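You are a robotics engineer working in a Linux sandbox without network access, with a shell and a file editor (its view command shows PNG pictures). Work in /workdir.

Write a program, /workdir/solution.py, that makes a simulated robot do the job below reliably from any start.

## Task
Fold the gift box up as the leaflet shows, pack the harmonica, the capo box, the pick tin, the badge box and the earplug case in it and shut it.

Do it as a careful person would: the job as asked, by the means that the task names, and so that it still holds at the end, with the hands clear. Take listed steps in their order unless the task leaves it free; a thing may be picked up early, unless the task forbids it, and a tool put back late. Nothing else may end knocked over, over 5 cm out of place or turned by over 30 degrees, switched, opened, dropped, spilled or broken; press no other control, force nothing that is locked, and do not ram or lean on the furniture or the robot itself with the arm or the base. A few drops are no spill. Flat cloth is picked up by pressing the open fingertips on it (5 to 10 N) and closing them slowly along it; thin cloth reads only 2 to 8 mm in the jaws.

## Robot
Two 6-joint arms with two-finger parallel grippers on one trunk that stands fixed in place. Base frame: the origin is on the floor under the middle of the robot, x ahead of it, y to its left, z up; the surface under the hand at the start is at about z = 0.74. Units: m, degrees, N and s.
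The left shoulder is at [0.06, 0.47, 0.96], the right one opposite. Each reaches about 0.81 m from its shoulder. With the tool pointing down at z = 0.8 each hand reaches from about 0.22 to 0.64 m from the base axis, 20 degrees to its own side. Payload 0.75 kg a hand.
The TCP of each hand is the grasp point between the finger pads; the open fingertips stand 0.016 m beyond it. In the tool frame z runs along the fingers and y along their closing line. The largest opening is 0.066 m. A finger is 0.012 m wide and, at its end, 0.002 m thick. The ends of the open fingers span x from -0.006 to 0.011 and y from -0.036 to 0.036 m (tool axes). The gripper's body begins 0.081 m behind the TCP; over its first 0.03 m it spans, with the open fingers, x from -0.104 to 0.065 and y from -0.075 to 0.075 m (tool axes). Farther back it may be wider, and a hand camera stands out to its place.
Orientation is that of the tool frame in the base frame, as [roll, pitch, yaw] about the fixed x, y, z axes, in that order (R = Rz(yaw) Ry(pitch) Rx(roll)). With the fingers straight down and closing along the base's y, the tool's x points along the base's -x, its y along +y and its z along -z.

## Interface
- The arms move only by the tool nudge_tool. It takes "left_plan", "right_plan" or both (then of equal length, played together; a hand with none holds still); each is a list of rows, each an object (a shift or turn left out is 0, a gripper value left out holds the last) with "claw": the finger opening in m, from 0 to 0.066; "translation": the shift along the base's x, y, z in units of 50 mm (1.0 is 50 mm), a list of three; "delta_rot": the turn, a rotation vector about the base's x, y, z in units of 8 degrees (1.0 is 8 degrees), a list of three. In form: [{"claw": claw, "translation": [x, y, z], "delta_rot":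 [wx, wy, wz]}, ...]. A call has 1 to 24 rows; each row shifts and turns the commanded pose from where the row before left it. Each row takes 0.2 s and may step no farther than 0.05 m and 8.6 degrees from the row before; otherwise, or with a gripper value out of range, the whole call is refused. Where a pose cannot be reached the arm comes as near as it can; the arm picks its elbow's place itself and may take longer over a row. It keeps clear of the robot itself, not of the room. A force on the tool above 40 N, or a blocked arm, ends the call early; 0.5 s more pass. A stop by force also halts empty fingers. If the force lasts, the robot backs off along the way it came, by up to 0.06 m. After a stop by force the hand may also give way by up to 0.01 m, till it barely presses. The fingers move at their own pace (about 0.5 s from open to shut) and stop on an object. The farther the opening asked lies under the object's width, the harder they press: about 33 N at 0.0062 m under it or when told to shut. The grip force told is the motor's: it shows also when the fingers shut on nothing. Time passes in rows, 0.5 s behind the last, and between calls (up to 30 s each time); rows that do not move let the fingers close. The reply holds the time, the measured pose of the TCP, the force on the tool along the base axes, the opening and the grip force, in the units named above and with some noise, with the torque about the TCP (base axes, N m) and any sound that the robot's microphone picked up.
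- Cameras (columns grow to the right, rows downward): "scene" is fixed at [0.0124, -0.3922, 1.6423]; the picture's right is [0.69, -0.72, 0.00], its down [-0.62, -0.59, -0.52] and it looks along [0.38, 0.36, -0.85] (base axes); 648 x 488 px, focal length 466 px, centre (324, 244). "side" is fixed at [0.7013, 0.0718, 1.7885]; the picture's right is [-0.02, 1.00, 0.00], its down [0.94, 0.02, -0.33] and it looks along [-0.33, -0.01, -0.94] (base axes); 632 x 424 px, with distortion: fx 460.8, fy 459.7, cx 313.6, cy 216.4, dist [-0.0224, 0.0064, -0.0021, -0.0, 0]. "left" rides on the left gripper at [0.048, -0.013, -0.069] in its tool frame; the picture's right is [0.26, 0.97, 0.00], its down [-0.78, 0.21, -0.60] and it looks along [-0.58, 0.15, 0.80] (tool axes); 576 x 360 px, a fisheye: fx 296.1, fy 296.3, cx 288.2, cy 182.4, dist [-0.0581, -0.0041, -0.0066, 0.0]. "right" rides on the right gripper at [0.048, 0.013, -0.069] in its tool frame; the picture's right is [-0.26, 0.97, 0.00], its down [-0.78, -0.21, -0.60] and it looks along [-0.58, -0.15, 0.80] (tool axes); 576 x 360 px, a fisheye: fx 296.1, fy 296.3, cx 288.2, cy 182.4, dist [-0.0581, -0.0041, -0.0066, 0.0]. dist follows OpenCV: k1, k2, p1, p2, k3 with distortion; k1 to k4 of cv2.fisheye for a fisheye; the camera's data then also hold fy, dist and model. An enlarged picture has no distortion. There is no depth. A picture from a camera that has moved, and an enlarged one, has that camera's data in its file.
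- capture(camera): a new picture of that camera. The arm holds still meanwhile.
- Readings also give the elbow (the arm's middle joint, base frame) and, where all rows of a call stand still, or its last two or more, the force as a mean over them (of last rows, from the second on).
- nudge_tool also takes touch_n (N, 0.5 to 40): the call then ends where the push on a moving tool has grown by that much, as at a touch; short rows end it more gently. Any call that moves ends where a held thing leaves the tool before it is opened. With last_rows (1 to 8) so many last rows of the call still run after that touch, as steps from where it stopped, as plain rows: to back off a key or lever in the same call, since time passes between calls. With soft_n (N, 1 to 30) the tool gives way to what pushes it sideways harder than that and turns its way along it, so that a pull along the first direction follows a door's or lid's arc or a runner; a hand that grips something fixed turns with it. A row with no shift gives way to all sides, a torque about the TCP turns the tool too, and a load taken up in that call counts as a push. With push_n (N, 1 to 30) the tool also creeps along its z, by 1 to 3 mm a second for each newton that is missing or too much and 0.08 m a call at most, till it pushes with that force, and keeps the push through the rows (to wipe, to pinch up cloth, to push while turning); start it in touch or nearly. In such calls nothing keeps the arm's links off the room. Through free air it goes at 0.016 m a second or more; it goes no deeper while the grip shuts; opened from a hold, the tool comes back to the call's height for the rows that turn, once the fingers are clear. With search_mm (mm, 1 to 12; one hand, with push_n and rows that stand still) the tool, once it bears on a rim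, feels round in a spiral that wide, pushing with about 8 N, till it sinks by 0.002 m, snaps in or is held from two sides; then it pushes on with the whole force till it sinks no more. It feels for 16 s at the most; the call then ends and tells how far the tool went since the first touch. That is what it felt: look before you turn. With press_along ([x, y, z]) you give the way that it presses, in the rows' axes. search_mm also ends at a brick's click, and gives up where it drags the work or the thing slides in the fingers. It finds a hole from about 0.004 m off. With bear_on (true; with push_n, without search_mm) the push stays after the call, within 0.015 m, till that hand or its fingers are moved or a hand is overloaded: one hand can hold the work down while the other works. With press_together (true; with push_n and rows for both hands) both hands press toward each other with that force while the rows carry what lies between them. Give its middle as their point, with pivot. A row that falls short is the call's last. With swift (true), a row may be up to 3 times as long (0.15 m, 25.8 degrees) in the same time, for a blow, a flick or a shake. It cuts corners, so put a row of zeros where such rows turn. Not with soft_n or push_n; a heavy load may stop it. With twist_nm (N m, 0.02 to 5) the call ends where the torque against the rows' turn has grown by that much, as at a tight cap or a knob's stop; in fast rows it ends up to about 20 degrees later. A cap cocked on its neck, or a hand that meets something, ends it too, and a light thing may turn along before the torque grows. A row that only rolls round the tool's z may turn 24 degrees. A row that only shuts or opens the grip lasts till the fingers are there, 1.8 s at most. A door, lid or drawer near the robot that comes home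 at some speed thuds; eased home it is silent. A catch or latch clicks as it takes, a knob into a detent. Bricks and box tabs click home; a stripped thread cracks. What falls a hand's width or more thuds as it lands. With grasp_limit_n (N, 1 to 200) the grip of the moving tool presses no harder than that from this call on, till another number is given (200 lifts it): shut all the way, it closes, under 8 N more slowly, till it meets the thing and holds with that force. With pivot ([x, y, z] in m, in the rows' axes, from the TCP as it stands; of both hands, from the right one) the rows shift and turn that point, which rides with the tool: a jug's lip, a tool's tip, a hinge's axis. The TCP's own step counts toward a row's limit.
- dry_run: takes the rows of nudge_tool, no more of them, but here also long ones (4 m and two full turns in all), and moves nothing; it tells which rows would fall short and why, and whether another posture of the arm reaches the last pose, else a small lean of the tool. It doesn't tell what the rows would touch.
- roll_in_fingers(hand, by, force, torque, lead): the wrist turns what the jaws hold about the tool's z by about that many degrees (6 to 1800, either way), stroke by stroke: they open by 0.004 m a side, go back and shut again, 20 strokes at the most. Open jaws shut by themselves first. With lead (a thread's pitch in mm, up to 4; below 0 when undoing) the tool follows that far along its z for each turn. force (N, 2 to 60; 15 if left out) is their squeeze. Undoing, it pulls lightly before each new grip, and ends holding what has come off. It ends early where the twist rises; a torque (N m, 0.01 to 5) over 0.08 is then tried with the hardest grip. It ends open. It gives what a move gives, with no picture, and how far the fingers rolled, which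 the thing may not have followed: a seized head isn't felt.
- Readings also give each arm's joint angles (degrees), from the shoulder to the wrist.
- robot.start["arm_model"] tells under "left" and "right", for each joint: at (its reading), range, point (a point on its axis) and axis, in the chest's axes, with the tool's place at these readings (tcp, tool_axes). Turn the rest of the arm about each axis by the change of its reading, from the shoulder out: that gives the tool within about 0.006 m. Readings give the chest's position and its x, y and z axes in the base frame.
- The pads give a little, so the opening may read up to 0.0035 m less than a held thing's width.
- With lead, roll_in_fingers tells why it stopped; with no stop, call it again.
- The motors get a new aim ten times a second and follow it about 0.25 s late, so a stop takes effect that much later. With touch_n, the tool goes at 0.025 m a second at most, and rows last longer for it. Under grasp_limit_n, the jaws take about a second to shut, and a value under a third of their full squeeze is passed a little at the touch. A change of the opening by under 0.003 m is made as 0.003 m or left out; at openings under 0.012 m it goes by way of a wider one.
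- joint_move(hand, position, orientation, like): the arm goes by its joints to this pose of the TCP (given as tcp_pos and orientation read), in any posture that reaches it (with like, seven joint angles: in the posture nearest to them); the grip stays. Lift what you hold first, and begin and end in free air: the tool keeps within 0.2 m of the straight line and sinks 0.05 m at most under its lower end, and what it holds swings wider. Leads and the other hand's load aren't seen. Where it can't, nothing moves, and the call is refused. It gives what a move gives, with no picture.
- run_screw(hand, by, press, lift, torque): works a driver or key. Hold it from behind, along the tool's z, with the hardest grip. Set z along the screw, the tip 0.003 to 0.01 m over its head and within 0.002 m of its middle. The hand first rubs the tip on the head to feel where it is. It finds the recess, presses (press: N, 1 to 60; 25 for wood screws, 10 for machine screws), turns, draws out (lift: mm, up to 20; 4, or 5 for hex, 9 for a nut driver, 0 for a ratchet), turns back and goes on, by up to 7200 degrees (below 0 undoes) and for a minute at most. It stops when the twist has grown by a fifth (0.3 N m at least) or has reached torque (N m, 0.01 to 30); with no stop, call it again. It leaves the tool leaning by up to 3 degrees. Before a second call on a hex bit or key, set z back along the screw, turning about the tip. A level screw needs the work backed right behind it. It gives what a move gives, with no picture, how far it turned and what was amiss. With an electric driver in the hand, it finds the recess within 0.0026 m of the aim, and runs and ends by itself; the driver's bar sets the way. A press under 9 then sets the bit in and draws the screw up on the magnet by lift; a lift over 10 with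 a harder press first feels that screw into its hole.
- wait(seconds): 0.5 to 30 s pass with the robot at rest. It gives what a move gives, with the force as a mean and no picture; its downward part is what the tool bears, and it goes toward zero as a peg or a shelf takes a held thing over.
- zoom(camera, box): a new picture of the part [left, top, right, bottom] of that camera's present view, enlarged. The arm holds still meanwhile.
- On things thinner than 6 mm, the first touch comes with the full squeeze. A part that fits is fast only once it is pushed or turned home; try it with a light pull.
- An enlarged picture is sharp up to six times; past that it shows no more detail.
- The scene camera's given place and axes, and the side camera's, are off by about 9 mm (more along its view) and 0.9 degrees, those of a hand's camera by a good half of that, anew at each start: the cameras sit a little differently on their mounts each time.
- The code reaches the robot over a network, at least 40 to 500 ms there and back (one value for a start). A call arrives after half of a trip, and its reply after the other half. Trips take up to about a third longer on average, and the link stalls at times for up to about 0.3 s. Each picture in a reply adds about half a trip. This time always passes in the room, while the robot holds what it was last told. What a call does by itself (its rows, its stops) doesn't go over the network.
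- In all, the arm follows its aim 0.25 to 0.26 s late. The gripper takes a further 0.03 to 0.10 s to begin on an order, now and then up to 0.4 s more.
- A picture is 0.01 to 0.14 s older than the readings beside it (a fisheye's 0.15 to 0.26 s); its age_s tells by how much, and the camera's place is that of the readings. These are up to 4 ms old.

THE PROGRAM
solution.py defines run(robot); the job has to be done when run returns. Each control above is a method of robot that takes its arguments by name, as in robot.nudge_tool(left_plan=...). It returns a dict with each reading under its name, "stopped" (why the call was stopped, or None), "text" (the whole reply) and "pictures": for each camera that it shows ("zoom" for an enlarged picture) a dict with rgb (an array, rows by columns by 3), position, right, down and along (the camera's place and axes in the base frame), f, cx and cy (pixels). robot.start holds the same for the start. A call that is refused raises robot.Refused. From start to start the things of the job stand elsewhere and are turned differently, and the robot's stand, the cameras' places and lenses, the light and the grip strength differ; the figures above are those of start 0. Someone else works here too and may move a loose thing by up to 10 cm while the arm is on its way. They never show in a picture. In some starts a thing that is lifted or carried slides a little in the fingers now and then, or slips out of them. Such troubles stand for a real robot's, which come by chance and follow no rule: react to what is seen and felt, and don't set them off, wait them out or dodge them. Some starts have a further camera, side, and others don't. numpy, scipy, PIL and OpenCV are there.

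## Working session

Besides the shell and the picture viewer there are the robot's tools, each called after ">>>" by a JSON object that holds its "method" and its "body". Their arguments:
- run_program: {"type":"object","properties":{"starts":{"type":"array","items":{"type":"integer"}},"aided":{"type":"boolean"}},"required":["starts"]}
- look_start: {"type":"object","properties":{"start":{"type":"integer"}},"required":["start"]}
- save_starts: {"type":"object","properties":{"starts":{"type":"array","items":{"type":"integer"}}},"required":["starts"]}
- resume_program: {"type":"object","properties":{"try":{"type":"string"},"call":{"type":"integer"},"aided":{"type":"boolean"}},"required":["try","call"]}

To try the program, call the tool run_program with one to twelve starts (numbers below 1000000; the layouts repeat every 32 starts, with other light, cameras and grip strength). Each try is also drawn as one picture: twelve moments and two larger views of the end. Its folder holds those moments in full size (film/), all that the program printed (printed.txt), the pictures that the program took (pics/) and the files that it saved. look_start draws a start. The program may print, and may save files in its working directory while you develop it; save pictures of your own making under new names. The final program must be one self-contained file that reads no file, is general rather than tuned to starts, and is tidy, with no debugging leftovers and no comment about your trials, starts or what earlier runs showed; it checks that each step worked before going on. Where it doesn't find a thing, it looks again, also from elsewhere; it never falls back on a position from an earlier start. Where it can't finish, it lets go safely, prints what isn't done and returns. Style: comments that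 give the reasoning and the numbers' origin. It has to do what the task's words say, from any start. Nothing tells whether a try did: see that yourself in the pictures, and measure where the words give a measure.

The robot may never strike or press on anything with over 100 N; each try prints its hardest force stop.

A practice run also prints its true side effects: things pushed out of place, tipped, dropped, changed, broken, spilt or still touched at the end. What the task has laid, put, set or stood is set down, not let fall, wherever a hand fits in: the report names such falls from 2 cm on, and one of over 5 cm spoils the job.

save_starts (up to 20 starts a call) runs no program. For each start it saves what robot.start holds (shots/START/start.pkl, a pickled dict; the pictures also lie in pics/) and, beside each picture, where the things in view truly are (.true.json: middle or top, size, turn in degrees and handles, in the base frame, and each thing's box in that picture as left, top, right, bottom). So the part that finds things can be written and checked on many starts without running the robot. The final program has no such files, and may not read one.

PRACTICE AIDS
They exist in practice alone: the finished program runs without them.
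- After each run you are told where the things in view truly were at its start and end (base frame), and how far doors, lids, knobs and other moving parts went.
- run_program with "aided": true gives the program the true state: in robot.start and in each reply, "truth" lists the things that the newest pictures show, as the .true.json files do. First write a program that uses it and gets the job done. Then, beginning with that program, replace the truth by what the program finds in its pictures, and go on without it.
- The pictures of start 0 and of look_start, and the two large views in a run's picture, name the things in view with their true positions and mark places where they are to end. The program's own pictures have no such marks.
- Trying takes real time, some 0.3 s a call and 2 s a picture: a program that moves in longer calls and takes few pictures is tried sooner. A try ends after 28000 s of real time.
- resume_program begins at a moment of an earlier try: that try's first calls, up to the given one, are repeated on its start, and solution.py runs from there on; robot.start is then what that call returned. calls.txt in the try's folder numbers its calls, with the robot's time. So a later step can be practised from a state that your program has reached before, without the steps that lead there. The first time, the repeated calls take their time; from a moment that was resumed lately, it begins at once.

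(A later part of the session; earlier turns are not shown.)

```bash
cd /workdir; cat src/b_motion.py
```

```text
# ------------------------------------------------------------------------------------------------------------ motion

OPEN = 66  # mm
TIPS = 0.016  # the fingertips' distance beyond the TCP
EASY_STRETCH = 0.56  # with the wrist farther from the shoulder, joint friction reads nearly as the 40 N force stop

# How each soft joint trails its command, from its readings at rest: degrees per N m of the arm's weight, degrees of
# play, and degrees per N m of a push at the tool. The first two are only first guesses and are learnt on the way.
SAG = np.array([0, 0.17, 0.08, 0.9, 0.5, 0])
PLAY = np.array([0.21, 1.1, 0.54, 0.12, 0.37, 0.26])
GIVE = np.array([0.33, 0.17, 0.17, 0.7, 0.7, 3.0])

# Points on the gripper's rail, its two cameras and its motor, in tool axes from the fingertips (mm).
BODY = np.array([point for xs, ys, zs in [((-22, 22), range(-75, 76, 25), (-97, -127)),
                                          ((-104, -75, -45), (-22, 22), (-104, -151)),
                                          ((40, 65), (-30, 0, 30), (-78, -116)),
                                          ((-35, 35), (-35, 35), (-150, -186))] for point in product(xs, ys, zs)]) / 1e3


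class Arm:
    """An arm's readings and calibration, and the commands that bring its fingertips where they are wanted."""

    def __init__(self, hand, start):
        self.hand = hand
        self.read(start)
        self.zero = np.zeros(6)  # the joints' zero errors
        self.tool = pose(UP * TIPS)  # the point midway between the fingertips, from the TCP
        self.camera = inverse(self.reading) @ Picture(start['pictures'][hand]).T
        self.aim = self.q.copy()  # the joint readings that the last move aimed at
        self.ordered = self.q - SAG * gravity(hand, self.q)
        self.command = forward(hand, self.ordered)
        self.way = np.zeros(6)  # the side of its play that each joint lies on, -1 to 1
        self.lag = np.stack([np.zeros(6), SAG, -PLAY], 1)
        self.doubt = np.array([np.diag([0.3, 0.3 * sag, 0.3 * play]) ** 2 for sag, play in zip(SAG, PLAY)])
        self.leftover = np.zeros((3, 6))
        self.force, self.contact = np.zeros(3), np.zeros(3)  # the push that is kept up, and where on the tool

    def read(self, reply):
        told = np.delete(reply[self.hand + '_joint angles'], 2)
        self.reading = pose(reply[self.hand + '_tcp_pos'],
                            Rotation.from_euler('xyz', reply[self.hand + '_orientation'], degrees=True).as_matrix())
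        q = joints_for(self.hand, self.reading, told)  # the pose is told more finely than the angles
        self.q = told if q is None or abs(q - told).max() > 0.6 else q
        self.gap = reply[self.hand + '_finger_gap'] * 1e3

    def restart(self):
        """After a stop the robot's commanded pose is the measured one."""
        self.command, self.ordered, self.aim, self.force = self.reading, self.q.copy(), self.q.copy(), np.zeros(3)

    def at(self, q):
        return forward(self.hand, q + self.zero) @ self.tool

    def now(self):
        return self.at(self.q)

    def goal(self):
        return self.at(self.aim)

    def stretch(self, T):
        return np.linalg.norm(apply(T @ inverse(self.tool), -UP * HAND) - SHOULDER[self.hand])

    def joints(self, T, near=None):
        q = joints_for(self.hand, T @ inverse(self.tool), None if near is None else near + self.zero)
        return q - self.zero if q is not None and ((q - self.zero > LOWEST) & (q - self.zero < HIGHEST)).all() else None

    def solve(self, T, near=None):
        q = self.joints(T, near)
        if q is None:
            raise Trouble(f'the {self.hand} hand cannot reach {T[:3, 3].round(3)}')
        return q

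    def line(self, goals, step=0.03, angle=7, start=None):
        """A joint path along straight lines through the goals."""
        path = [self.aim if start is None else start]
        for goal in goals:
            T = self.at(path[-1])
            count = max(1, int(np.ceil(max(np.divide(apart(T, goal), (step, angle))) - 1e-6)))
            for i in range(count):
                path.append(self.solve(blend(T, goal, (i + 1) / count), path[-1]))
        return path[1:]

    def swing(self, goal, step=0.04, start=None):
        """A joint path that takes the tips straight to the goal and lets the wrist turn the way its limits allow."""
        start, end = self.aim if start is None else start, self.solve(goal)
        poses = [self.at(q) for q in np.linspace(start, end, 9)]
        count = 8 * max(max(np.divide(apart(a, b), (step, 7.5))) for a, b in zip(poses, poses[1:]))
        count = int(max(count, abs(end - start).max() / 12)) + 1
        path = []
        for share in np.arange(1, count + 1) / count:
            q = start + (end - start) * share
            T = pose(poses[0][:3, 3] + (goal - poses[0])[:3, 3] * share, self.at(q)[:3, :3])
            straight = self.joints(T, q)
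            path.append(q if straight is None or abs(straight - q).max() > 40 else straight)
        return path

    def route(self, goal, height, step=0.04):
        """A joint path up to this height over the table, across and down to the goal."""
        def raised(T):
            return pose(UP * max(TABLE + height - T[2, 3], 0)) @ T

        path = [self.aim] + self.line([raised(self.goal())], 0.75 * step)[:99 * (self.goal()[2, 3] < TABLE + height)]
        path += self.swing(raised(goal), step, path[-1])
        return path[1:] + self.line([goal], 0.75 * step, start=path[-1])[:99 * (goal[2, 3] < TABLE + height)]

    def causes(self, q):
        return np.stack([np.ones(6), gravity(self.hand, q), self.way], 1)

    def order(self, q, force):
        """Aims at the readings q: orders the joints beyond them by their lag and by what the push will bend them."""
        self.way, self.aim = np.clip(self.way + (q - self.aim) / 0.12, -1, 1), q
        if force[2] < -5:
            self.way[1] = 1  # a push down takes up the shoulder's play
        _, axes, points = chain(self.hand, q)
        load = (axes * np.cross(apply(self.at(q), self.contact) - points, force)).sum(1)
        error, way, where = self.leftover  # what the model missed at the last stop still holds near there
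        near = np.exp(-(((q - where) / [15, 15, 15, 50, 50, 50]) ** 2).sum()) * np.clip(way * self.way, 0, 1)
        self.ordered = q - (self.lag * self.causes(q)).sum(1) - error * near + GIVE * load
        return forward(self.hand, self.ordered)

    def learn(self):
        """Updates each joint's lag by recursive least squares from where it came to rest in free air."""
        causes = self.causes(self.q)
        for j, error in enumerate(self.q - self.ordered - (self.lag * causes).sum(1)):
            self.doubt[j][0, 0] += 0.01 ** 2
            gain = self.doubt[j] @ causes[j] / (causes[j] @ self.doubt[j] @ causes[j] + 0.25 ** 2)
            self.lag[j] += gain * error
            self.doubt[j] -= np.outer(gain, causes[j] @ self.doubt[j])
        self.leftover = np.array([self.q - self.ordered - (self.lag * causes).sum(1), self.way, self.q])


class Rig:
    """Both arms, and the calls to the robot."""

    def __init__(self, robot):
        self.robot = robot
        self.arms = {hand: Arm(hand, robot.start) for hand in SIDE}
        self.clicks = 0

    def call(self, name, **arguments):
        try:
            reply = getattr(self.robot, name)(**arguments)
        except self.robot.Refused as refusal:
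            for arm in self.arms.values():
                arm.aim = arm.q.copy()
            raise Trouble(str(refusal)) from None
        if 'left_tcp_pos' in reply:
            for arm in self.arms.values():
                arm.read(reply)
        self.clicks += sum(line.count('click') for line in reply['text'].split('\n') if line.startswith('heard'))
        if reply.get('stopped'):
            # A stop resets both hands' commands, so a hand that was only holding the box has to press anew.
            holding = {arm: (arm.aim, arm.force) for hand, arm in self.arms.items() if arm.force.any()
                       and f'({hand} hand)' not in reply['stopped'] and hand + '_plan' not in arguments}
            for arm in self.arms.values():
                arm.restart()
            for arm, (q, force) in holding.items():
                self.play({arm: [q] * 3}, force={arm: force})
        return reply

    def play(self, paths, claw=None, force=None, free=False, **options):
        """Plays joint paths together. `claw` gives openings in mm (one, or one a row) and `force` the push that is to
        have built up by the end. After a move through free air the arms learn their lag."""
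        count = max(map(len, paths.values()))
        paths = {arm: np.array([arm.aim, *path]) for arm, path in paths.items()}
        forces = {arm: np.linspace(arm.force, (force or {}).get(arm, arm.force), count + 1) for arm in paths}
        plans = {arm: [] for arm in paths}
        for i in range(1, count + 1):
            goals = {}
            for arm, path in paths.items():
                q = np.array([np.interp(i / count, np.linspace(0, 1, len(path)), joint) for joint in path.T])
                arm.force = forces[arm][i]
                goals[arm] = arm.order(q, arm.force)
            split = int(max(max(np.divide(apart(arm.command, T), (0.049, 8.4))) for arm, T in goals.items())) + 1
            for arm, T in goals.items():
                row = {'translation': ((T - arm.command)[:3, 3] / 0.05 / split).tolist(),
                       'delta_rot': (turn_vector(T[:3, :3] @ arm.command[:3, :3].T) / 8 / split).tolist()}
                opening = (claw or {}).get(arm)
                if opening is not None:
                    row['claw'] = float(np.clip(opening[i - 1] if np.ndim(opening) else opening, 0, OPEN) / 1e3)
                plans[arm] += [row] * split
                arm.command = T
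        for i in range(0, max(map(len, plans.values())), 24):
            reply = self.call('nudge_tool', **{arm.hand + '_plan': plan[i:i + 24] for arm, plan in plans.items()},
                              **options)
            if reply['stopped'] or 'out of reach' in reply['text']:
                for arm in paths:
                    arm.restart()
                raise Trouble(reply['stopped'] or 'a pose is out of reach')
        for arm in paths:
            if free and not arm.force.any():
                arm.learn()

    def move(self, arm, path, claw=None, force=None, free=False):
        self.play({arm: path}, {arm: claw}, None if force is None else {arm: force}, free)

    def line(self, arm, *goals, step=0.03, angle=7, **more):
        self.move(arm, arm.line(goals, step, angle), **more)

    def push(self, arm, newtons, rows=3):
        """Presses down where the hand is."""
        self.move(arm, [arm.aim] * rows, force=-newtons * UP)

    def settle(self, arm):
        """Takes up what is left of the lag after a move through free air."""
        for _ in range(2):
            if apart(arm.now(), arm.goal())[0] > 0.0015:
                short = arm.aim - arm.q
                arm.way = np.where(abs(short) > 0.15, np.sign(short), arm.way)
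                self.move(arm, [arm.aim], free=True)

    def claw(self, arm, opening, limit=200):
        row = {'claw': float(np.clip(opening, 0, OPEN) / 1e3)}
        self.call('nudge_tool', **{arm.hand + '_plan': [row]}, grasp_limit_n=limit)

    def wait(self, seconds):
        self.call('wait', seconds=seconds)

    def capture(self, camera):
        return Picture(self.call('capture', camera=camera)['pictures'][camera])

    def view(self, arm):
        """A hand camera's picture with its calibrated pose. The picture is up to 0.26 s old, hence the pause."""
        self.wait(0.5)
        if not arm.force.any():
            arm.learn()
        picture = self.capture(arm.hand)
        picture.T = forward(arm.hand, arm.q + arm.zero) @ arm.camera
        return picture
```

```bash
cd /workdir; cat src/c_blank.py
```

```text
# ------------------------------------------------------------------------------------------------- the box's model

def mirrored(outline):
    return [(-x, y) for x, y in outline[::-1]]


def symmetric(outline):
    return outline + mirrored(outline)


# The flat blank as measured in enlarged pictures (mm). The card is 3 mm thick and bends about its middle layer.
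# name: the panel that it hangs on, a point of its crease, the axis about which it folds up, its outline
CARD = 3
SIDE_WALL = [(96.5, -74), (149.6, -74), (149.6, 74), (96.5, 74)]
BACK_EAR = [(100, 73.3), (147.8, 73.3), (147.8, 113.6), (137.7, 133.3), (100, 133.3)]
FRONT_EAR = [(x, -y) for x, y in BACK_EAR[::-1]]
WING = [(91.8, 136.5), (94, 136.6), (101, 138.3), (110, 143.8), (119.3, 154), (128, 167.5), (137.2, 185.4),
        (137.2, 248.6), (91.8, 266.9)]
TAB = [(37.6, -191.3), (68.6, -191.3), (71.3, -188.2), (35, -188.2)]
PANELS = {
    'floor': (None, None, None, symmetric([(96.5, -76.5), (96.5, 76.5)])),
    'far side': ('floor', (96.5, 0), (0, -1), SIDE_WALL),
    'near side': ('floor', (-96.5, 0), (0, 1), mirrored(SIDE_WALL)),
    'far front ear': ('far side', (0, -73.3), (-1, 0), FRONT_EAR),
    'near front ear': ('near side', (0, -73.3), (-1, 0), mirrored(FRONT_EAR)),
    'far back ear': ('far side', (0, 73.3), (1, 0), BACK_EAR),
    'near back ear': ('near side', (0, 73.3), (1, 0), mirrored(BACK_EAR)),
    'front': ('floor', (0, -76.5), (-1, 0), symmetric([(98.2, -131), (98.2, -76.5)])),
    'top': ('front', (0, -129.5), (-1, 0), symmetric([(94, -136.4), (94, -129.5)])),
    'inner': ('top', (0, -136.4), (-1, 0), symmetric([(90.7, -188.2), (94, -136.4)])),
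    'far tab': ('inner', (0, 0), (1, 0), TAB),
    'near tab': ('inner', (0, 0), (1, 0), mirrored(TAB)),
    'back': ('floor', (0, 76.5), (1, 0), symmetric([(96.7, 76.5), (96.7, 130.3)])),
    'lid': ('back', (0, 129.6), (1, 0), symmetric([(93, 129.6), (93, 273.6)])),
    'far wing': ('lid', (91.8, 0), (0, -1), WING),
    'near wing': ('lid', (-91.8, 0), (0, 1), mirrored(WING)),
    'flap': ('lid', (0, 272.7), (1, 0), symmetric([(87.5, 272.7), (75.7, 318)])),
}
OUTLINES = {name: np.array(panel[3]) / 1e3 for name, panel in PANELS.items()}
NEAR, FAR = -1, 1
WHICH = {NEAR: 'near ', FAR: 'far '}


def prism(outline):
    """A panel's bounding planes (normal, offset), and points every 4 mm along its rim with their outward normals."""
    edges = np.roll(outline, -1, 0) - outline
    lengths = np.linalg.norm(edges, axis=1)
    normals = np.c_[edges[:, 1], -edges[:, 0], 0 * lengths] / lengths[:, None]
    planes = np.r_[np.c_[normals, (normals[:, :2] * outline).sum(1)], [[0, 0, 1, CARD / 1e3], [0, 0, -1, 0]]]
    rim = [np.r_[corner + edge * t / length, 0, normal]
           for corner, edge, length, normal in zip(outline, edges, lengths, normals) if length > 0.006
           for t in np.linspace(0.002, length - 0.002, max(2, int(length / 0.004)))]
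    return planes, np.array(rim)


PRISMS = {name: prism(outline) for name, outline in OUTLINES.items()}


class Box:
    """The box's pose T and the angle of each crease (0 is flat). T is a mirror image if the lid lies to the right."""

    def __init__(self, T=np.eye(4), angle=None):
        self.T, self.angle = T, {**dict.fromkeys(PANELS, 0.0), **(angle or {})}

    @staticmethod
    def lying(x, y, yaw):
        T = on_table(x, y, yaw)
        return Box(T @ np.diag([np.sign(T[0, 0]), 1, 1, 1]))

    def changed(self, shift=(0, 0, 0), angle=None):
        """The box slid by x and y (mm) and turned on the table, with some creases at other angles."""
        T = pose([shift[0] / 1e3, shift[1] / 1e3, 0]) @ about(self.T[:3, 3], UP * shift[2]) @ self.T
        return Box(T, {**self.angle, **(angle or {})})

    def frames(self):
        """For each panel, the pose that takes its points in the flat blank to where they are now."""
        frames = {None: self.T}
        for name, (parent, point, axis, _) in PANELS.items():
            frames[name] = frames[parent]
            if self.angle[name]:
                frames[name] = frames[name] @ about(np.r_[point, CARD / 2] / 1e3, np.r_[axis, 0] * self.angle[name])
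        del frames[None]
        return frames

    def place(self, panels, points):
        frames = np.array(list(self.frames().values()))[panels]
        return np.einsum('nij,nj->ni', frames[:, :3, :3], points) + frames[:, :3, 3]

    def corners(self):
        return [apply(frame, np.c_[OUTLINES[name], 0 * OUTLINES[name][:, 0]]) for name, frame in self.frames().items()]

    def clearance(self, points):
        """About how far the nearest of the points is from the card."""
        return min((apply(inverse(frame), points) @ PRISMS[name][0][:, :3].T - PRISMS[name][0][:, 3]).max(1).min()
                   for name, frame in self.frames().items())

    def covers(self, eye, rays):
        """Which of the rays from the eye meet the card."""
        met = np.zeros(len(rays), bool)
        for name, frame in self.frames().items():
            planes = PRISMS[name][0]
            normals = planes[:, :3] @ frame[:3, :3].T
            slope = rays @ normals.T + 1e-12
            distance = (planes[:, 3] - normals @ (eye - frame[:3, 3])) / slope
            met |= np.where(slope < 0, distance, 0).max(1) < np.where(slope > 0, distance, 9).min(1)
        return met

    def silhouette(self, picture, T):
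        """Points of the silhouette as seen from T: their panel, place in the flat blank, pixel and outward normal."""
        parts = []
        for i, (name, frame) in enumerate(self.frames().items()):
            rim, eye = PRISMS[name][1], apply(inverse(frame), T[:3, 3])
            edge_seen = ((eye - rim[:, :3]) * rim[:, 3:]).sum(1) > 0
            for z, outward, face_seen in ((CARD / 1e3, UP, eye[2] > CARD / 1e3), (0, -UP, eye[2] < 0)):
                flat, normal = np.split(rim[edge_seen != face_seen] + [0, 0, z, 0, 0, 0], 2, axis=1)
                parts.append((np.full(len(flat), i), flat, apply(frame, flat),
                              np.cross(UP, normal) @ frame[:3, :3].T, (normal + outward) @ frame[:3, :3].T))
        panels, flat, points, along, outward = map(np.concatenate, zip(*parts))
        pixels = picture.project(points, T)
        normals = edge_normals(picture.project(points + along * 1e-4, T) - pixels,
                               picture.project(points + outward * 1e-4, T) - pixels)
        ok = (pixels > 3).all(1) & (pixels < np.array(picture.rgb.shape[1::-1]) - 4).all(1)
        ok &= (points - T[:3, 3]) @ T[:3, 2] > 0.02
        for beyond in (1, 5):
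            ok[ok] = ~self.covers(T[:3, 3], picture.rays(pixels[ok] + normals[ok] * beyond, T))
        return panels[ok], flat[ok], pixels[ok], normals[ok]

    def agreement(self, picture, T):
        """The pixels where card is both expected and seen, less those where it is expected and table is seen."""
        if 'evidence' not in picture.colour:
            picture.colour['evidence'] = card_evidence(picture)[::2, ::2]
        mask = np.zeros(picture.colour['evidence'].shape, np.uint8)
        for name, frame in self.frames().items():
            for z in (0, CARD / 1e3):
                rim = apply(frame, PRISMS[name][1][:, :3] + UP * z)
                cv2.fillPoly(mask, [np.round(picture.project(rim, T) * 8).astype('i')], 1, shift=4)
        return float(picture.colour['evidence'][mask > 0].sum())


def card_evidence(picture):
    return (picture.colour['card'] * 1.0 - picture.colour['wood']).astype('f')


def edge_normals(along, outward):
    normals = along[:, ::-1] * [1, -1] / (np.linalg.norm(along, axis=1, keepdims=True) + 1e-12)
    return normals * np.sign((outward * normals).sum(1))[:, None]


def across(pixels, normals, reach):
    """Half-pixel steps along the normals, and the pixels there."""
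    steps = np.arange(-reach, reach + 0.1, 0.5)
    return steps, pixels[:, None] + steps[:, None] * normals[:, None]


def strongest(rise, steps):
    """Where each row of brightness rises peaks, and whether the peak stands out of the grain (4 grey levels)."""
    k, rows = np.clip(rise.argmax(1), 1, rise.shape[1] - 2), np.arange(len(rise))
    a, b, c = rise[rows, k - 1], rise[rows, k], rise[rows, k + 1]
    offset = steps[k] + np.clip((a - c) / np.minimum(a - 2 * b + c, -1e-6) / 4, -0.25, 0.25)
    return offset[:, None], (b >= a) & (b >= c) & (b > 4)


def card_edges(picture, pixels, normals, reach):
    """The nearby points where red card gives way to something light; the green channel shows that step best."""
    r, g, b = picture.smooth.transpose(2, 0, 1)
    steps, spots = across(pixels, normals, reach + 5)
    green = picture.sample(g, spots)
    red = picture.sample((g < 0.55 * r) & (b < 0.65 * r) & (r > 35) & ~picture.colour['orange'], spots) > 0.5
    light = picture.sample((g > 0.64 * r) & (g > 0.45 * np.percentile(g, 90)), spots) > 0.5
    rise = (green[:, 11:-9] - green[:, 9:-11]) * (red[:, :-20] | red[:, 4:-16]) * light[:, 16:-4]
    offset, ok = strongest(rise, steps[10:-10])
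    return pixels + offset * normals, ok


def find_blank(pictures):
    """The flat blank's rough pose from all the pictures together, and the quality of the match (1 at best)."""
    total = sum(from_above(picture, card_evidence(picture)) for picture in pictures)
    seen = sum(from_above(picture, abs(card_evidence(picture))) for picture in pictures)
    evidence, outlines = (total / (seen + 0.1)).astype('f'), list(OUTLINES.values())
    yaw = best_match(evidence, outlines, range(0, 360, 6), rim=12)[3]
    quality, *place = best_match(evidence, outlines, yaw + np.arange(-4, 5), rim=12)
    return Box.lying(*place), quality


def fit_box(box, picture, names, anchor):
    """Slides the box and turns the named creases till the model lies on the picture. The first, wide search goes by
    the red area, the second by its edges. Gives the box and the share of the edge points that fit."""
    def changed(start, x):
        return start.changed(x[:3], {name: start.angle[name] + d for name, d in zip(names, x[3:])})

    def coarse(x):  # the penalty keeps what the picture does not show at its expected value
        return changed(box, x).agreement(picture, picture.T) - 2 * (abs(x) * ([1, 1, 2] + [0.3] * len(names))).sum()

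    start = changed(box, climb(coarse, np.zeros(3 + len(names)), [12, 12, 4] + [24] * len(names))[0])

    def eye(x):
        return picture.T @ pose(x[-6:-3] / 1e3, turn(x[-3:]))

    def misfit(x):
        e = ((picture.project(changed(start, x).place(panels, flat), eye(x)) - found) * normals).sum(1)
        e /= max(reach / 6, 0.7)
        return np.r_[np.sign(e) * np.sqrt(np.log1p(e * e)), x / spread]

    # The calibrated camera may still be out by some 0.7 mm and 0.25 degrees.
    spread = np.r_[8, 8, 3, [12] * len(names), [0.7] * 3, [0.25] * 3]
    x = np.zeros(len(spread))
    for reach in (16, 10, 6, 3):
        panels, flat, pixels, normals = changed(start, x).silhouette(picture, eye(x))
        found, ok = card_edges(picture, pixels, normals, reach) if len(pixels) else (pixels, np.zeros(0, bool))
        if ok.sum() < 25:
            return box, 0.0
        panels, flat, found, normals = panels[ok], flat[ok], found[ok], normals[ok]
        result = least_squares(misfit, x, xtol=1e-4, ftol=1e-4, x_scale=spread)
        x = result.x
    # What the fit blamed on the camera holds for the fingers too, so the box is told as it lies from them.
    slip = apply(picture.T @ inverse(eye(x)), anchor) - anchor
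    return changed(start, x).changed([*slip[:2] * 1e3, 0]), (abs(result.fun[:-len(x)]) < 1.25).mean()


# ------------------------------------------------------------------------------------------------------- calibration

def camera_from_blank(picture, box):
    """The camera's pose as the flat blank's outline tells it, the point that it was turned about and the covariance."""
    hub = apply(picture.T, [0, 0, 0.1])

    def eye(x):
        return pose(x[:3]) @ about(hub, x[3:]) @ picture.T

    def misfit(x):
        return np.r_[((picture.project(points, eye(x)) - found) * normals).sum(1) / max(reach / 6, 0.5),
                     x[:3] / 0.03, x[3:] / 7]

    x = np.zeros(6)
    x[[0, 1, 5]] = climb(lambda v: box.agreement(picture, eye(np.r_[v[:2], 0, 0, 0, v[2]])) - 500 * abs(v[:2]).sum(),
                         np.zeros(3), [0.016, 0.016, 3])[0]
    for reach in (40, 28, 16, 8, 4, 3):
        panels, flat, pixels, normals = box.silhouette(picture, eye(x))
        found, ok = card_edges(picture, pixels, normals, reach) if len(pixels) else (pixels, np.zeros(0, bool))
        if ok.sum() < 50:
            return None
        points, found, normals = box.place(panels, flat)[ok], found[ok], normals[ok]
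        result = least_squares(misfit, x, loss='cauchy', x_scale=[1e-3] * 3 + [0.3] * 3, xtol=1e-4)
        x = result.x
    if (abs(result.fun[:-6]) < 1.4).mean() < 0.8:
        return None
    return eye(x), hub, np.linalg.inv(result.jac.T @ result.jac)


def finger_point(side, outer, back, gap, edge):
    """A point of a finger in tool axes from the tips (mm), `back` behind them. The tip is 10 by 1.9 mm, and the
    slopes are those of its four faces as the hand camera shows them."""
    x = 5 + 0.18 * back if edge > 0 else -5 - 0.376 * back
    return np.array([x, side * (gap / 2 + (1.9 + 0.47 * back if outer else 0.106 * back)), -back])


def camera_from_fingers(pictures, gap, guess):
    """The camera's pose as seen from the fingertips, from the outline of the dark fingers in the pictures' mean."""
    points, along, inside = [], [], []
    for side in (1, -1):
        for a, b, count in (((1, 1, 1), (1, 25, 1), 16), ((0, 0, 1), (0, 0, -1), 12), ((0, 1, -1), (0, 30, -1), 16)):
            a, b = (finger_point(side, outer, back, gap * 1e3 - 0.4, edge) / 1e3 for outer, back, edge in (a, b))
            points += list(np.linspace(a, b, count) if count == 16 else np.linspace(a, b, count + 2)[1:-1])
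            along += [(b - a) * 0.01] * count
            inside += [[0, side * (gap / 2 + 0.003), -0.012]] * count
    points, picture = np.array(points), pictures[0]
    bright = np.mean([p.smooth[..., 0] for p in pictures], 0)

    def eye(x):
        return pose(x[:3]) @ about(guess[:3, 3], x[3:]) @ guess

    def misfit(x):  # the camera is told better in angle than in place, so the angle is kept stiff at first
        return np.r_[((picture.project(points, eye(x)) - found) * normals).sum(1)[ok] / max(reach / 6, 0.5),
                     x[:3] / 0.01, x[3:] / (0.5 if reach < 10 else 0.05)]

    x = np.zeros(6)
    for reach in (35, 25, 15, 8, 4, 3):
        pixels = picture.project(points, eye(x))
        normals = edge_normals(picture.project(points + along, eye(x)) - pixels,
                               pixels - picture.project(inside, eye(x)))
        steps, spots = across(pixels, normals, reach + 1)
        profile = picture.sample(bright, spots)
        offset, ok = strongest(profile[:, 2:] - profile[:, :-2], steps[1:-1])
        found = pixels + offset * normals
        result = least_squares(misfit, x, loss='cauchy', x_scale=[1e-3] * 3 + [0.3] * 3)
        x = result.x
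    return eye(x), (abs(result.fun[:-6]) < 1.5).sum() / len(points)


def calibrate(shots, box, mounts):
    """Finds the blank's pose, the joints' zero errors and the cameras' mounts that explain all the shots at once.
    A shot is the hand, its joint readings and what camera_from_blank gave; `mounts` are the mounts as told."""
    def unpack(x):
        T = pose(UP * x[2] / 1e3) @ box.changed(x[[0, 1, 3]]).T
        return T, {hand: (np.r_[v[:5], 0], pose(v[5:8] / 1e3) @ mounts[hand] @ pose(R=turn(v[8:])))
                   for hand, v in zip(mounts, x[4:].reshape(-1, 11))}

    def misfit(x):
        T, arms = unpack(x)
        rows = []
        for (hand, q, camera, hub, _), weight in zip(shots, weights):
            error = box.T @ inverse(T) @ forward(hand, q + arms[hand][0]) @ arms[hand][1] @ inverse(camera)
            rows += list(weight @ np.r_[apply(error, hub) - hub, turn_vector(error[:3, :3])])
        return np.r_[rows, x / spread] / 2

    # Play in the joints adds some 0.5 mm and 0.12 degrees to each shot's own uncertainty.
    weights = [np.linalg.cholesky(np.linalg.inv(shot[4] + np.diag([0.0005] * 3 + [0.12] * 3) ** 2)).T for shot in shots]
    spread = np.r_[20, 20, 1, 3, np.tile([3] * 5 + [12] * 3 + [3] * 3, len(mounts))]
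    return unpack(least_squares(misfit, np.zeros(len(spread)), loss='soft_l1').x)
```

```bash
cd /workdir; cat src/d_things.py; cat src/e_bench.py
```

```text
# ----------------------------------------------------------------------------------------------- the things to pack

# name: length, width and height in mm; the colours that it shows; those of its print and glare, which decide nothing
THINGS = {
    'harmonica': ((102, 27, 20), ('pale', 'brass'), ('yellow',)),
    'capo box': ((82, 36, 20), ('green',), ('pale',)),
    'pick tin': ((56, 40, 18), ('yellow',), ('pale', 'brass')),
    'badge box': ((72, 34, 18), ('blue',), ('pale',)),
    'earplug case': ((42, 42, 20), ('orange',), ('pale', 'brass')),
}


class Thing:
    """One of the things, lying at x, y with its length along yaw. The size (mm) tells which face is down."""

    def __init__(self, name, x, y, yaw, size=None, floor=0.0):
        self.name, self.size, self.floor = name, np.array(THINGS[name][0] if size is None else size), floor
        self.T = pose(UP * floor) @ on_table(x, y, yaw)
        self.xy, self.yaw = np.array([x, y]), yaw
        self.round = name == 'earplug case' and self.size[0] == self.size[1]

    def moved(self, x, y, yaw):
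        return Thing(self.name, x, y, yaw, self.size, self.floor)

    def footprint(self, margin=0):
        """Its outline in its own axes."""
        corners = np.array(cos_sin(np.arange(0, 360, 20))).T if self.round else [(1, 1), (-1, 1), (-1, -1), (1, -1)]
        return np.array(corners) * (self.size[:2] / 2 + margin) / 1e3

    def corners(self, margin=0):
        outline = self.footprint(margin)
        return apply(self.T, [[x, y, z] for z in (0, self.size[2] / 1e3) for x, y in outline])


def likeness(picture, name):
    """+1 where the picture has the thing's colours, -1 where it has others, 0 where it is dark (fingers, print)."""
    _, own, neutral = THINGS[name]
    colour = picture.colour
    layer = np.where(sum(colour[c] for c in ('wood', 'card', 'green', 'blue', 'yellow', 'orange', 'pale')), -1.0, 0.0)
    layer[sum(colour[c] for c in neutral) > 0] = 0
    layer[sum(colour[c] for c in own) > 0] = 1
    # Pale patches far longer than any of the things are the leaflet, the floor or a wall.
    count, patches, stats, _ = cv2.connectedComponentsWithStats(
        cv2.morphologyEx(colour['pale'].astype(np.uint8), cv2.MORPH_OPEN, np.ones((3, 3), np.uint8)))
    for i in 1 + np.flatnonzero(stats[1:count, cv2.CC_STAT_AREA] > 150):
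        rays = picture.rays(np.argwhere(patches == i)[::7, ::-1])
        spots = rays[:, :2] * (picture.T[2, 3] - TABLE - 0.02) / np.maximum(-rays[:, 2:], 0.1)
        if np.ptp(spots, axis=0).max() > 0.16:
            layer[patches == i] = -1
    return layer.astype('f')


def fit_thing(picture, thing, layer):
    """Slides and turns the thing till its silhouette covers its colours; also gives how well it does (1 at best)."""
    def silhouette(x, margin=0):
        hull = cv2.convexHull(picture.project(thing.moved(*x).corners(margin)).astype('f'))
        return cv2.fillConvexPoly(np.zeros(layer.shape, np.uint8), np.round(hull * 16).astype('i'), 1, shift=4)

    def score(x):
        inside = silhouette(x)
        return cv2.mean(layer, inside)[0] - cv2.mean(layer, silhouette(x, 7) - inside)[0]

    x, best = climb(score, [*thing.xy, thing.yaw], [0.006, 0.006, 8])
    pixels = picture.project(thing.moved(*x).corners())
    whole = (pixels > 0).all() and (pixels < layer.shape[::-1]).all()
    return thing.moved(*x), best / 2 * whole


def find_thing(picture, name, region, floor=0.0, tumbled=False):
    """The best match for a thing within a region of the table's map, and its quality. A thing that has fallen may
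    lie on its side."""
    length, width, height = THINGS[name][0]
    layer = likeness(picture, name)
    fits = []
    for size in [(length, width, height), (length, height, width)][:1 + tumbled]:
        thing = Thing(name, 0, 0, 0, size, floor)
        evidence = np.where(region, from_above(picture, layer, floor + size[2] / 2e3), -1).astype('f')
        _, *x = best_match(evidence, [thing.footprint(2)], [0] if thing.round else range(0, 180, 12), rim=4)
        fits.append(fit_thing(picture, thing.moved(*x), layer))
    return max(fits, key=lambda fit: fit[1])


# ---------------------------------------------------------------------------------------------- working on the box

DOWN, AWAY, TO_LID, TO_FRONT = (0, 0, -1), (1, 0, 0), (0, 1, 0), (0, -1, 0)


class Bench(Rig):
    """What all the steps share: where the box is, moves in its axes, looking at it, holding it and sliding it."""

    def __init__(self, robot):
        super().__init__(robot)
        self.box = self.front = self.rear = None  # the hands on the side of the front wall and of the lid

    def vector(self, v):
        return self.box.T[:3, :3] @ np.asarray(v, float)

    def point(self, place):
        return apply(self.box.T, np.asarray(place) / 1e3)

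    def local(self, point):
        return apply(inverse(self.box.T), point) * 1e3

    def tips(self, place, along, top, finger=None, gap=0):
        """The tool's pose with the tips at a place on the box, the fingers along a direction and the tool's -x (which
        its camera looks toward) near `top`. With `finger`, it is the finger on that side that is at the place."""
        z, x = unit(self.vector(along)), -self.vector(top)
        x = unit(x - z * (x @ z))
        y = np.cross(z, x)
        offset = 0 if finger is None else np.sign(y @ self.vector(finger)) * gap / 2e3
        return pose(self.point(place) - y * offset, np.array([x, y, z]).T)

    def outward(self, arm, place, lean):
        """A direction for the fingers that leans the wrist back toward its shoulder, which spares the arm's reach."""
        c, s = cos_sin(lean)
        return unit((place - self.local(SHOULDER[arm.hand])) * [1, 1, 0]) * s - UP * c

    def headroom(self, start, end):
        """The height at which the tips clear the box, and the things on the table, between two poses."""
        points = np.concatenate(self.box.corners())
        a, b = start[:2, 3], end[:2, 3]
        points = np.concatenate([points, (points + np.roll(points, 1, 0)) / 2])
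        share = np.clip((points[:, :2] - a) @ (b - a) / ((b - a) @ (b - a) + 1e-9), 0, 1)
        aside = np.linalg.norm(points[:, :2] - a - share[:, None] * (b - a), axis=1)
        # The fingers, with what they hold, keep within 0.08 m of the line; the gripper's body is 0.06 m higher.
        heights = points[:, 2] - TABLE - np.where(aside < 0.08, 0, np.where(aside < 0.15, 0.06, 1))
        return max(heights.max(), 0.02) + 0.03

    def go(self, arm, goal, claw=None, height=0.12):
        if claw is not None and abs(arm.gap - claw) > 2:
            self.claw(arm, claw)
        self.move(arm, arm.route(goal, max(height, self.headroom(arm.goal(), goal))), free=True)

    def parked(self, arm):
        side = SIDE[arm.hand]
        return pose([0.27, 0.40 * side, 0.98], pointing(-18 * side, 0))

    def park(self, *arms):
        self.play({arm: arm.route(self.parked(arm), 0.24) for arm in arms}, {arm: OPEN for arm in arms}, free=True)

    def rise(self, arm, by=0.03):
        """Stops pressing and goes straight up."""
        self.line(arm, pose(UP * by) @ arm.goal(), step=0.01, force=np.zeros(3))

    def back_off(self, arm):
        """Frees a hand wherever it is: it eases its push, lets go and draws back along its fingers, then up."""
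        for action in (lambda: self.push(arm, 0, 2), lambda: arm.gap > 1.2 and self.claw(arm, arm.gap + 22),
                       lambda: self.line(arm, arm.goal() @ pose(-UP * 0.03), step=0.01), lambda: self.rise(arm, 0.05)):
            try:
                action()
            except Trouble:
                continue

    def attempt(self, what, arm, action, done, tries=3):
        """Repeats the action till the check passes."""
        for _ in range(tries):
            try:
                action()
            except Trouble as trouble:
                print(f'{what}: {trouble}')
                self.back_off(arm)
            if done():
                return
            print(f'{what}: not done yet')
        raise Trouble(f'could not {what}')

    def locate(self, arm, *names):
        """Corrects the box's pose and the named creases from where the hand is; tells whether the picture fitted."""
        box, share = fit_box(self.box, self.view(arm), names, arm.now()[:3, 3])
        if share > 0.6:
            self.box = box
        return share > 0.6

    def look(self, arm, y, *names, height=130):
        """Looks at the box from over its middle line, and from higher up and aside if that picture does not fit."""
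        top = TO_LID if arm is self.front else TO_FRONT
        for place in np.array([(0, y, height), (-50, y - 40 * top[1], height + 60), (20, y - 70 * top[1], height + 90)]):
            leans = (self.tips(place, self.outward(arm, place, lean), top) for lean in range(0, 41, 5))
            self.go(arm, next((T for T in leans if arm.stretch(T) < EASY_STRETCH - 0.02), self.parked(arm)), OPEN)
            if self.locate(arm, *names):
                return
        raise Trouble('lost sight of the box')

    def hold(self, arm, place, along, newtons):
        """Presses the box on the table with the shut fingertips."""
        if arm.force.any():
            self.rise(arm, 0.02)
        self.go(arm, self.tips(place + UP * 12, along, AWAY), claw=0)
        self.line(arm, self.tips(place + UP * 2, along, AWAY), step=0.005)
        arm.contact = np.zeros(3)
        self.push(arm, newtons)

    def slide(self, arm, target, spot, *names):
        """Brings the box to a pose. Open fingertips pressed on the card grip it better than the table does."""
        def drag():
            start = self.box.T
            halfway = Box(blend(start, target, 0.5))
            azimuth = heading(apply(halfway.T, np.divide(spot, 1e3)) - SHOULDER[arm.hand])
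            for lean in range(0, 40, 5):
                held = inverse(halfway.T) @ pose(apply(halfway.T, (spot + UP * 2) / 1e3), pointing(azimuth, lean))
                if max(arm.stretch(T @ held) for T in (start, target)) < EASY_STRETCH - 0.02:
                    break
            self.go(arm, pose(UP * 0.01) @ start @ held, OPEN)
            self.line(arm, start @ held, step=0.005)
            arm.contact = np.zeros(3)
            self.push(arm, 8)
            # The table's friction, about half of the push, would bend the arm back by a centimetre.
            way = (target @ held - start @ held)[:3, 3]
            pull = 4 * way / max(np.linalg.norm(way), 0.02) - 8 * UP
            path = arm.line([blend(start, target, share) @ held for share in (0.25, 0.5, 0.75, 1)], 0.008, 2.5)
            self.move(arm, path[:2], force=pull)
            self.move(arm, path[2:] + [path[-1]])
            self.move(arm, [arm.aim] * 2, force=-6 * UP)
            self.rise(arm, 0.02)
            self.box.T = target

        def there():
            distance, angle = apart(self.box.T, target)
            return distance < 0.014 and angle < 3.5

        if not there():
            self.attempt('slide the box', arm, drag, lambda: self.look(arm, 130 * np.sign(
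                self.local(SHOULDER[arm.hand])[1]), *names) or there())

    # ---- finding the blank and calibrating on it

    def find_box(self):
        """Finds the flat blank; a true match scores over 0.55."""
        cameras = list(self.robot.start['pictures'])
        pictures = [Picture(self.robot.start['pictures'][name]) for name in cameras]
        for arm in (None, *self.arms.values()):
            if arm:
                self.park(*self.arms.values())
                self.move(arm, arm.swing(pose([0.3, 0.12 * SIDE[arm.hand], 1.03], pointing(0, 0))), free=True)
                self.wait(0.5)
                pictures = [self.capture(name) for name in cameras]
            self.box, quality = find_blank(pictures)
            if quality > 0.5:
                hands = [self.arms['right'], self.arms['left']]
                self.front, self.rear = hands if self.box.T[1, 1] > 0 else hands[::-1]
                return
        raise Trouble('the flat box is not to be seen')

    def calibrate_arms(self):
        """The readings are out by millimetres and degrees, more than the folds allow. Each hand photographs the blank
        from poses that vary all its joints; its own fingers in those pictures tell where their tips are."""
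        reference, shots, from_tips = Box(self.box.T), [], {}
        told = {hand: arm.camera for hand, arm in self.arms.items()}
        middle = self.point((0, 65, 0))
        self.park(*self.arms.values())
        for hand, arm in self.arms.items():
            side, pictures, count = SIDE[hand], [], len(shots)
            # from the blank's middle: x, y toward the arm, height; lean, sideways lean, spin. The last four are spares.
            for dx, dy, z, lean, aside, spin in (
                    (-0.03, 0.22, 0.19, 0, 0, 0), (-0.05, 0.10, 0.12, 10, 0, -70), (0.03, 0.12, 0.08, 15, 0, 80),
                    (-0.02, 0.10, 0.08, 15, 25, 20), (-0.08, 0.04, 0.08, 15, -25, -20), (-0.12, 0.16, 0.06, -8, 0, 10),
                    (0.0, 0.08, 0.12, 25, 0, -120), (-0.06, 0.15, 0.14, 5, 15, -30), (-0.1, 0.1, 0.1, 10, -15, 50),
                    (-0.02, 0.14, 0.16, 10, 0, 110), (-0.08, 0.18, 0.12, 0, 0, 30)):
                if len(pictures) >= 7 and len(shots) - count >= 6:
                    break
                place = np.array([np.clip(middle[0] + dx, 0.27, 0.46), middle[1] + dy * side, TABLE + z])
                facing = turn(UP * heading(place - SHOULDER[hand])) @ turn([aside * side, 0, 0])
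                poses = (pose(place, facing @ pointing(0, lean + more, spin * side)) for more in range(0, 45, 5))
                goal = next((T for T in poses if arm.stretch(T) < 0.58 and arm.joints(T) is not None), None)
                if goal is None:
                    continue
                self.move(arm, arm.swing(goal), free=True)
                pictures.append(self.view(arm))
                pictures[-1].T = reference.T @ inverse(self.box.T) @ pictures[-1].T
                if shot := camera_from_blank(pictures[-1], reference):
                    shots.append((hand, arm.q, *shot))
                    self.box.T, found = calibrate(shots, reference, told)
                    for other in self.arms.values():
                        other.zero, other.camera = found[other.hand]
            self.park(arm)
            # The fingertips' middle lies 4 mm along the tool's x from the TCP.
            from_tips[hand], share = camera_from_fingers(pictures, arm.gap, pose([-0.004, 0, -TIPS]) @ told[hand])
            if len(shots) - count < 4 or share < 0.5:
                raise Trouble(f'could not calibrate the {hand} arm')
        for hand, arm in self.arms.items():
            arm.tool = arm.camera @ inverse(from_tips[hand])
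```

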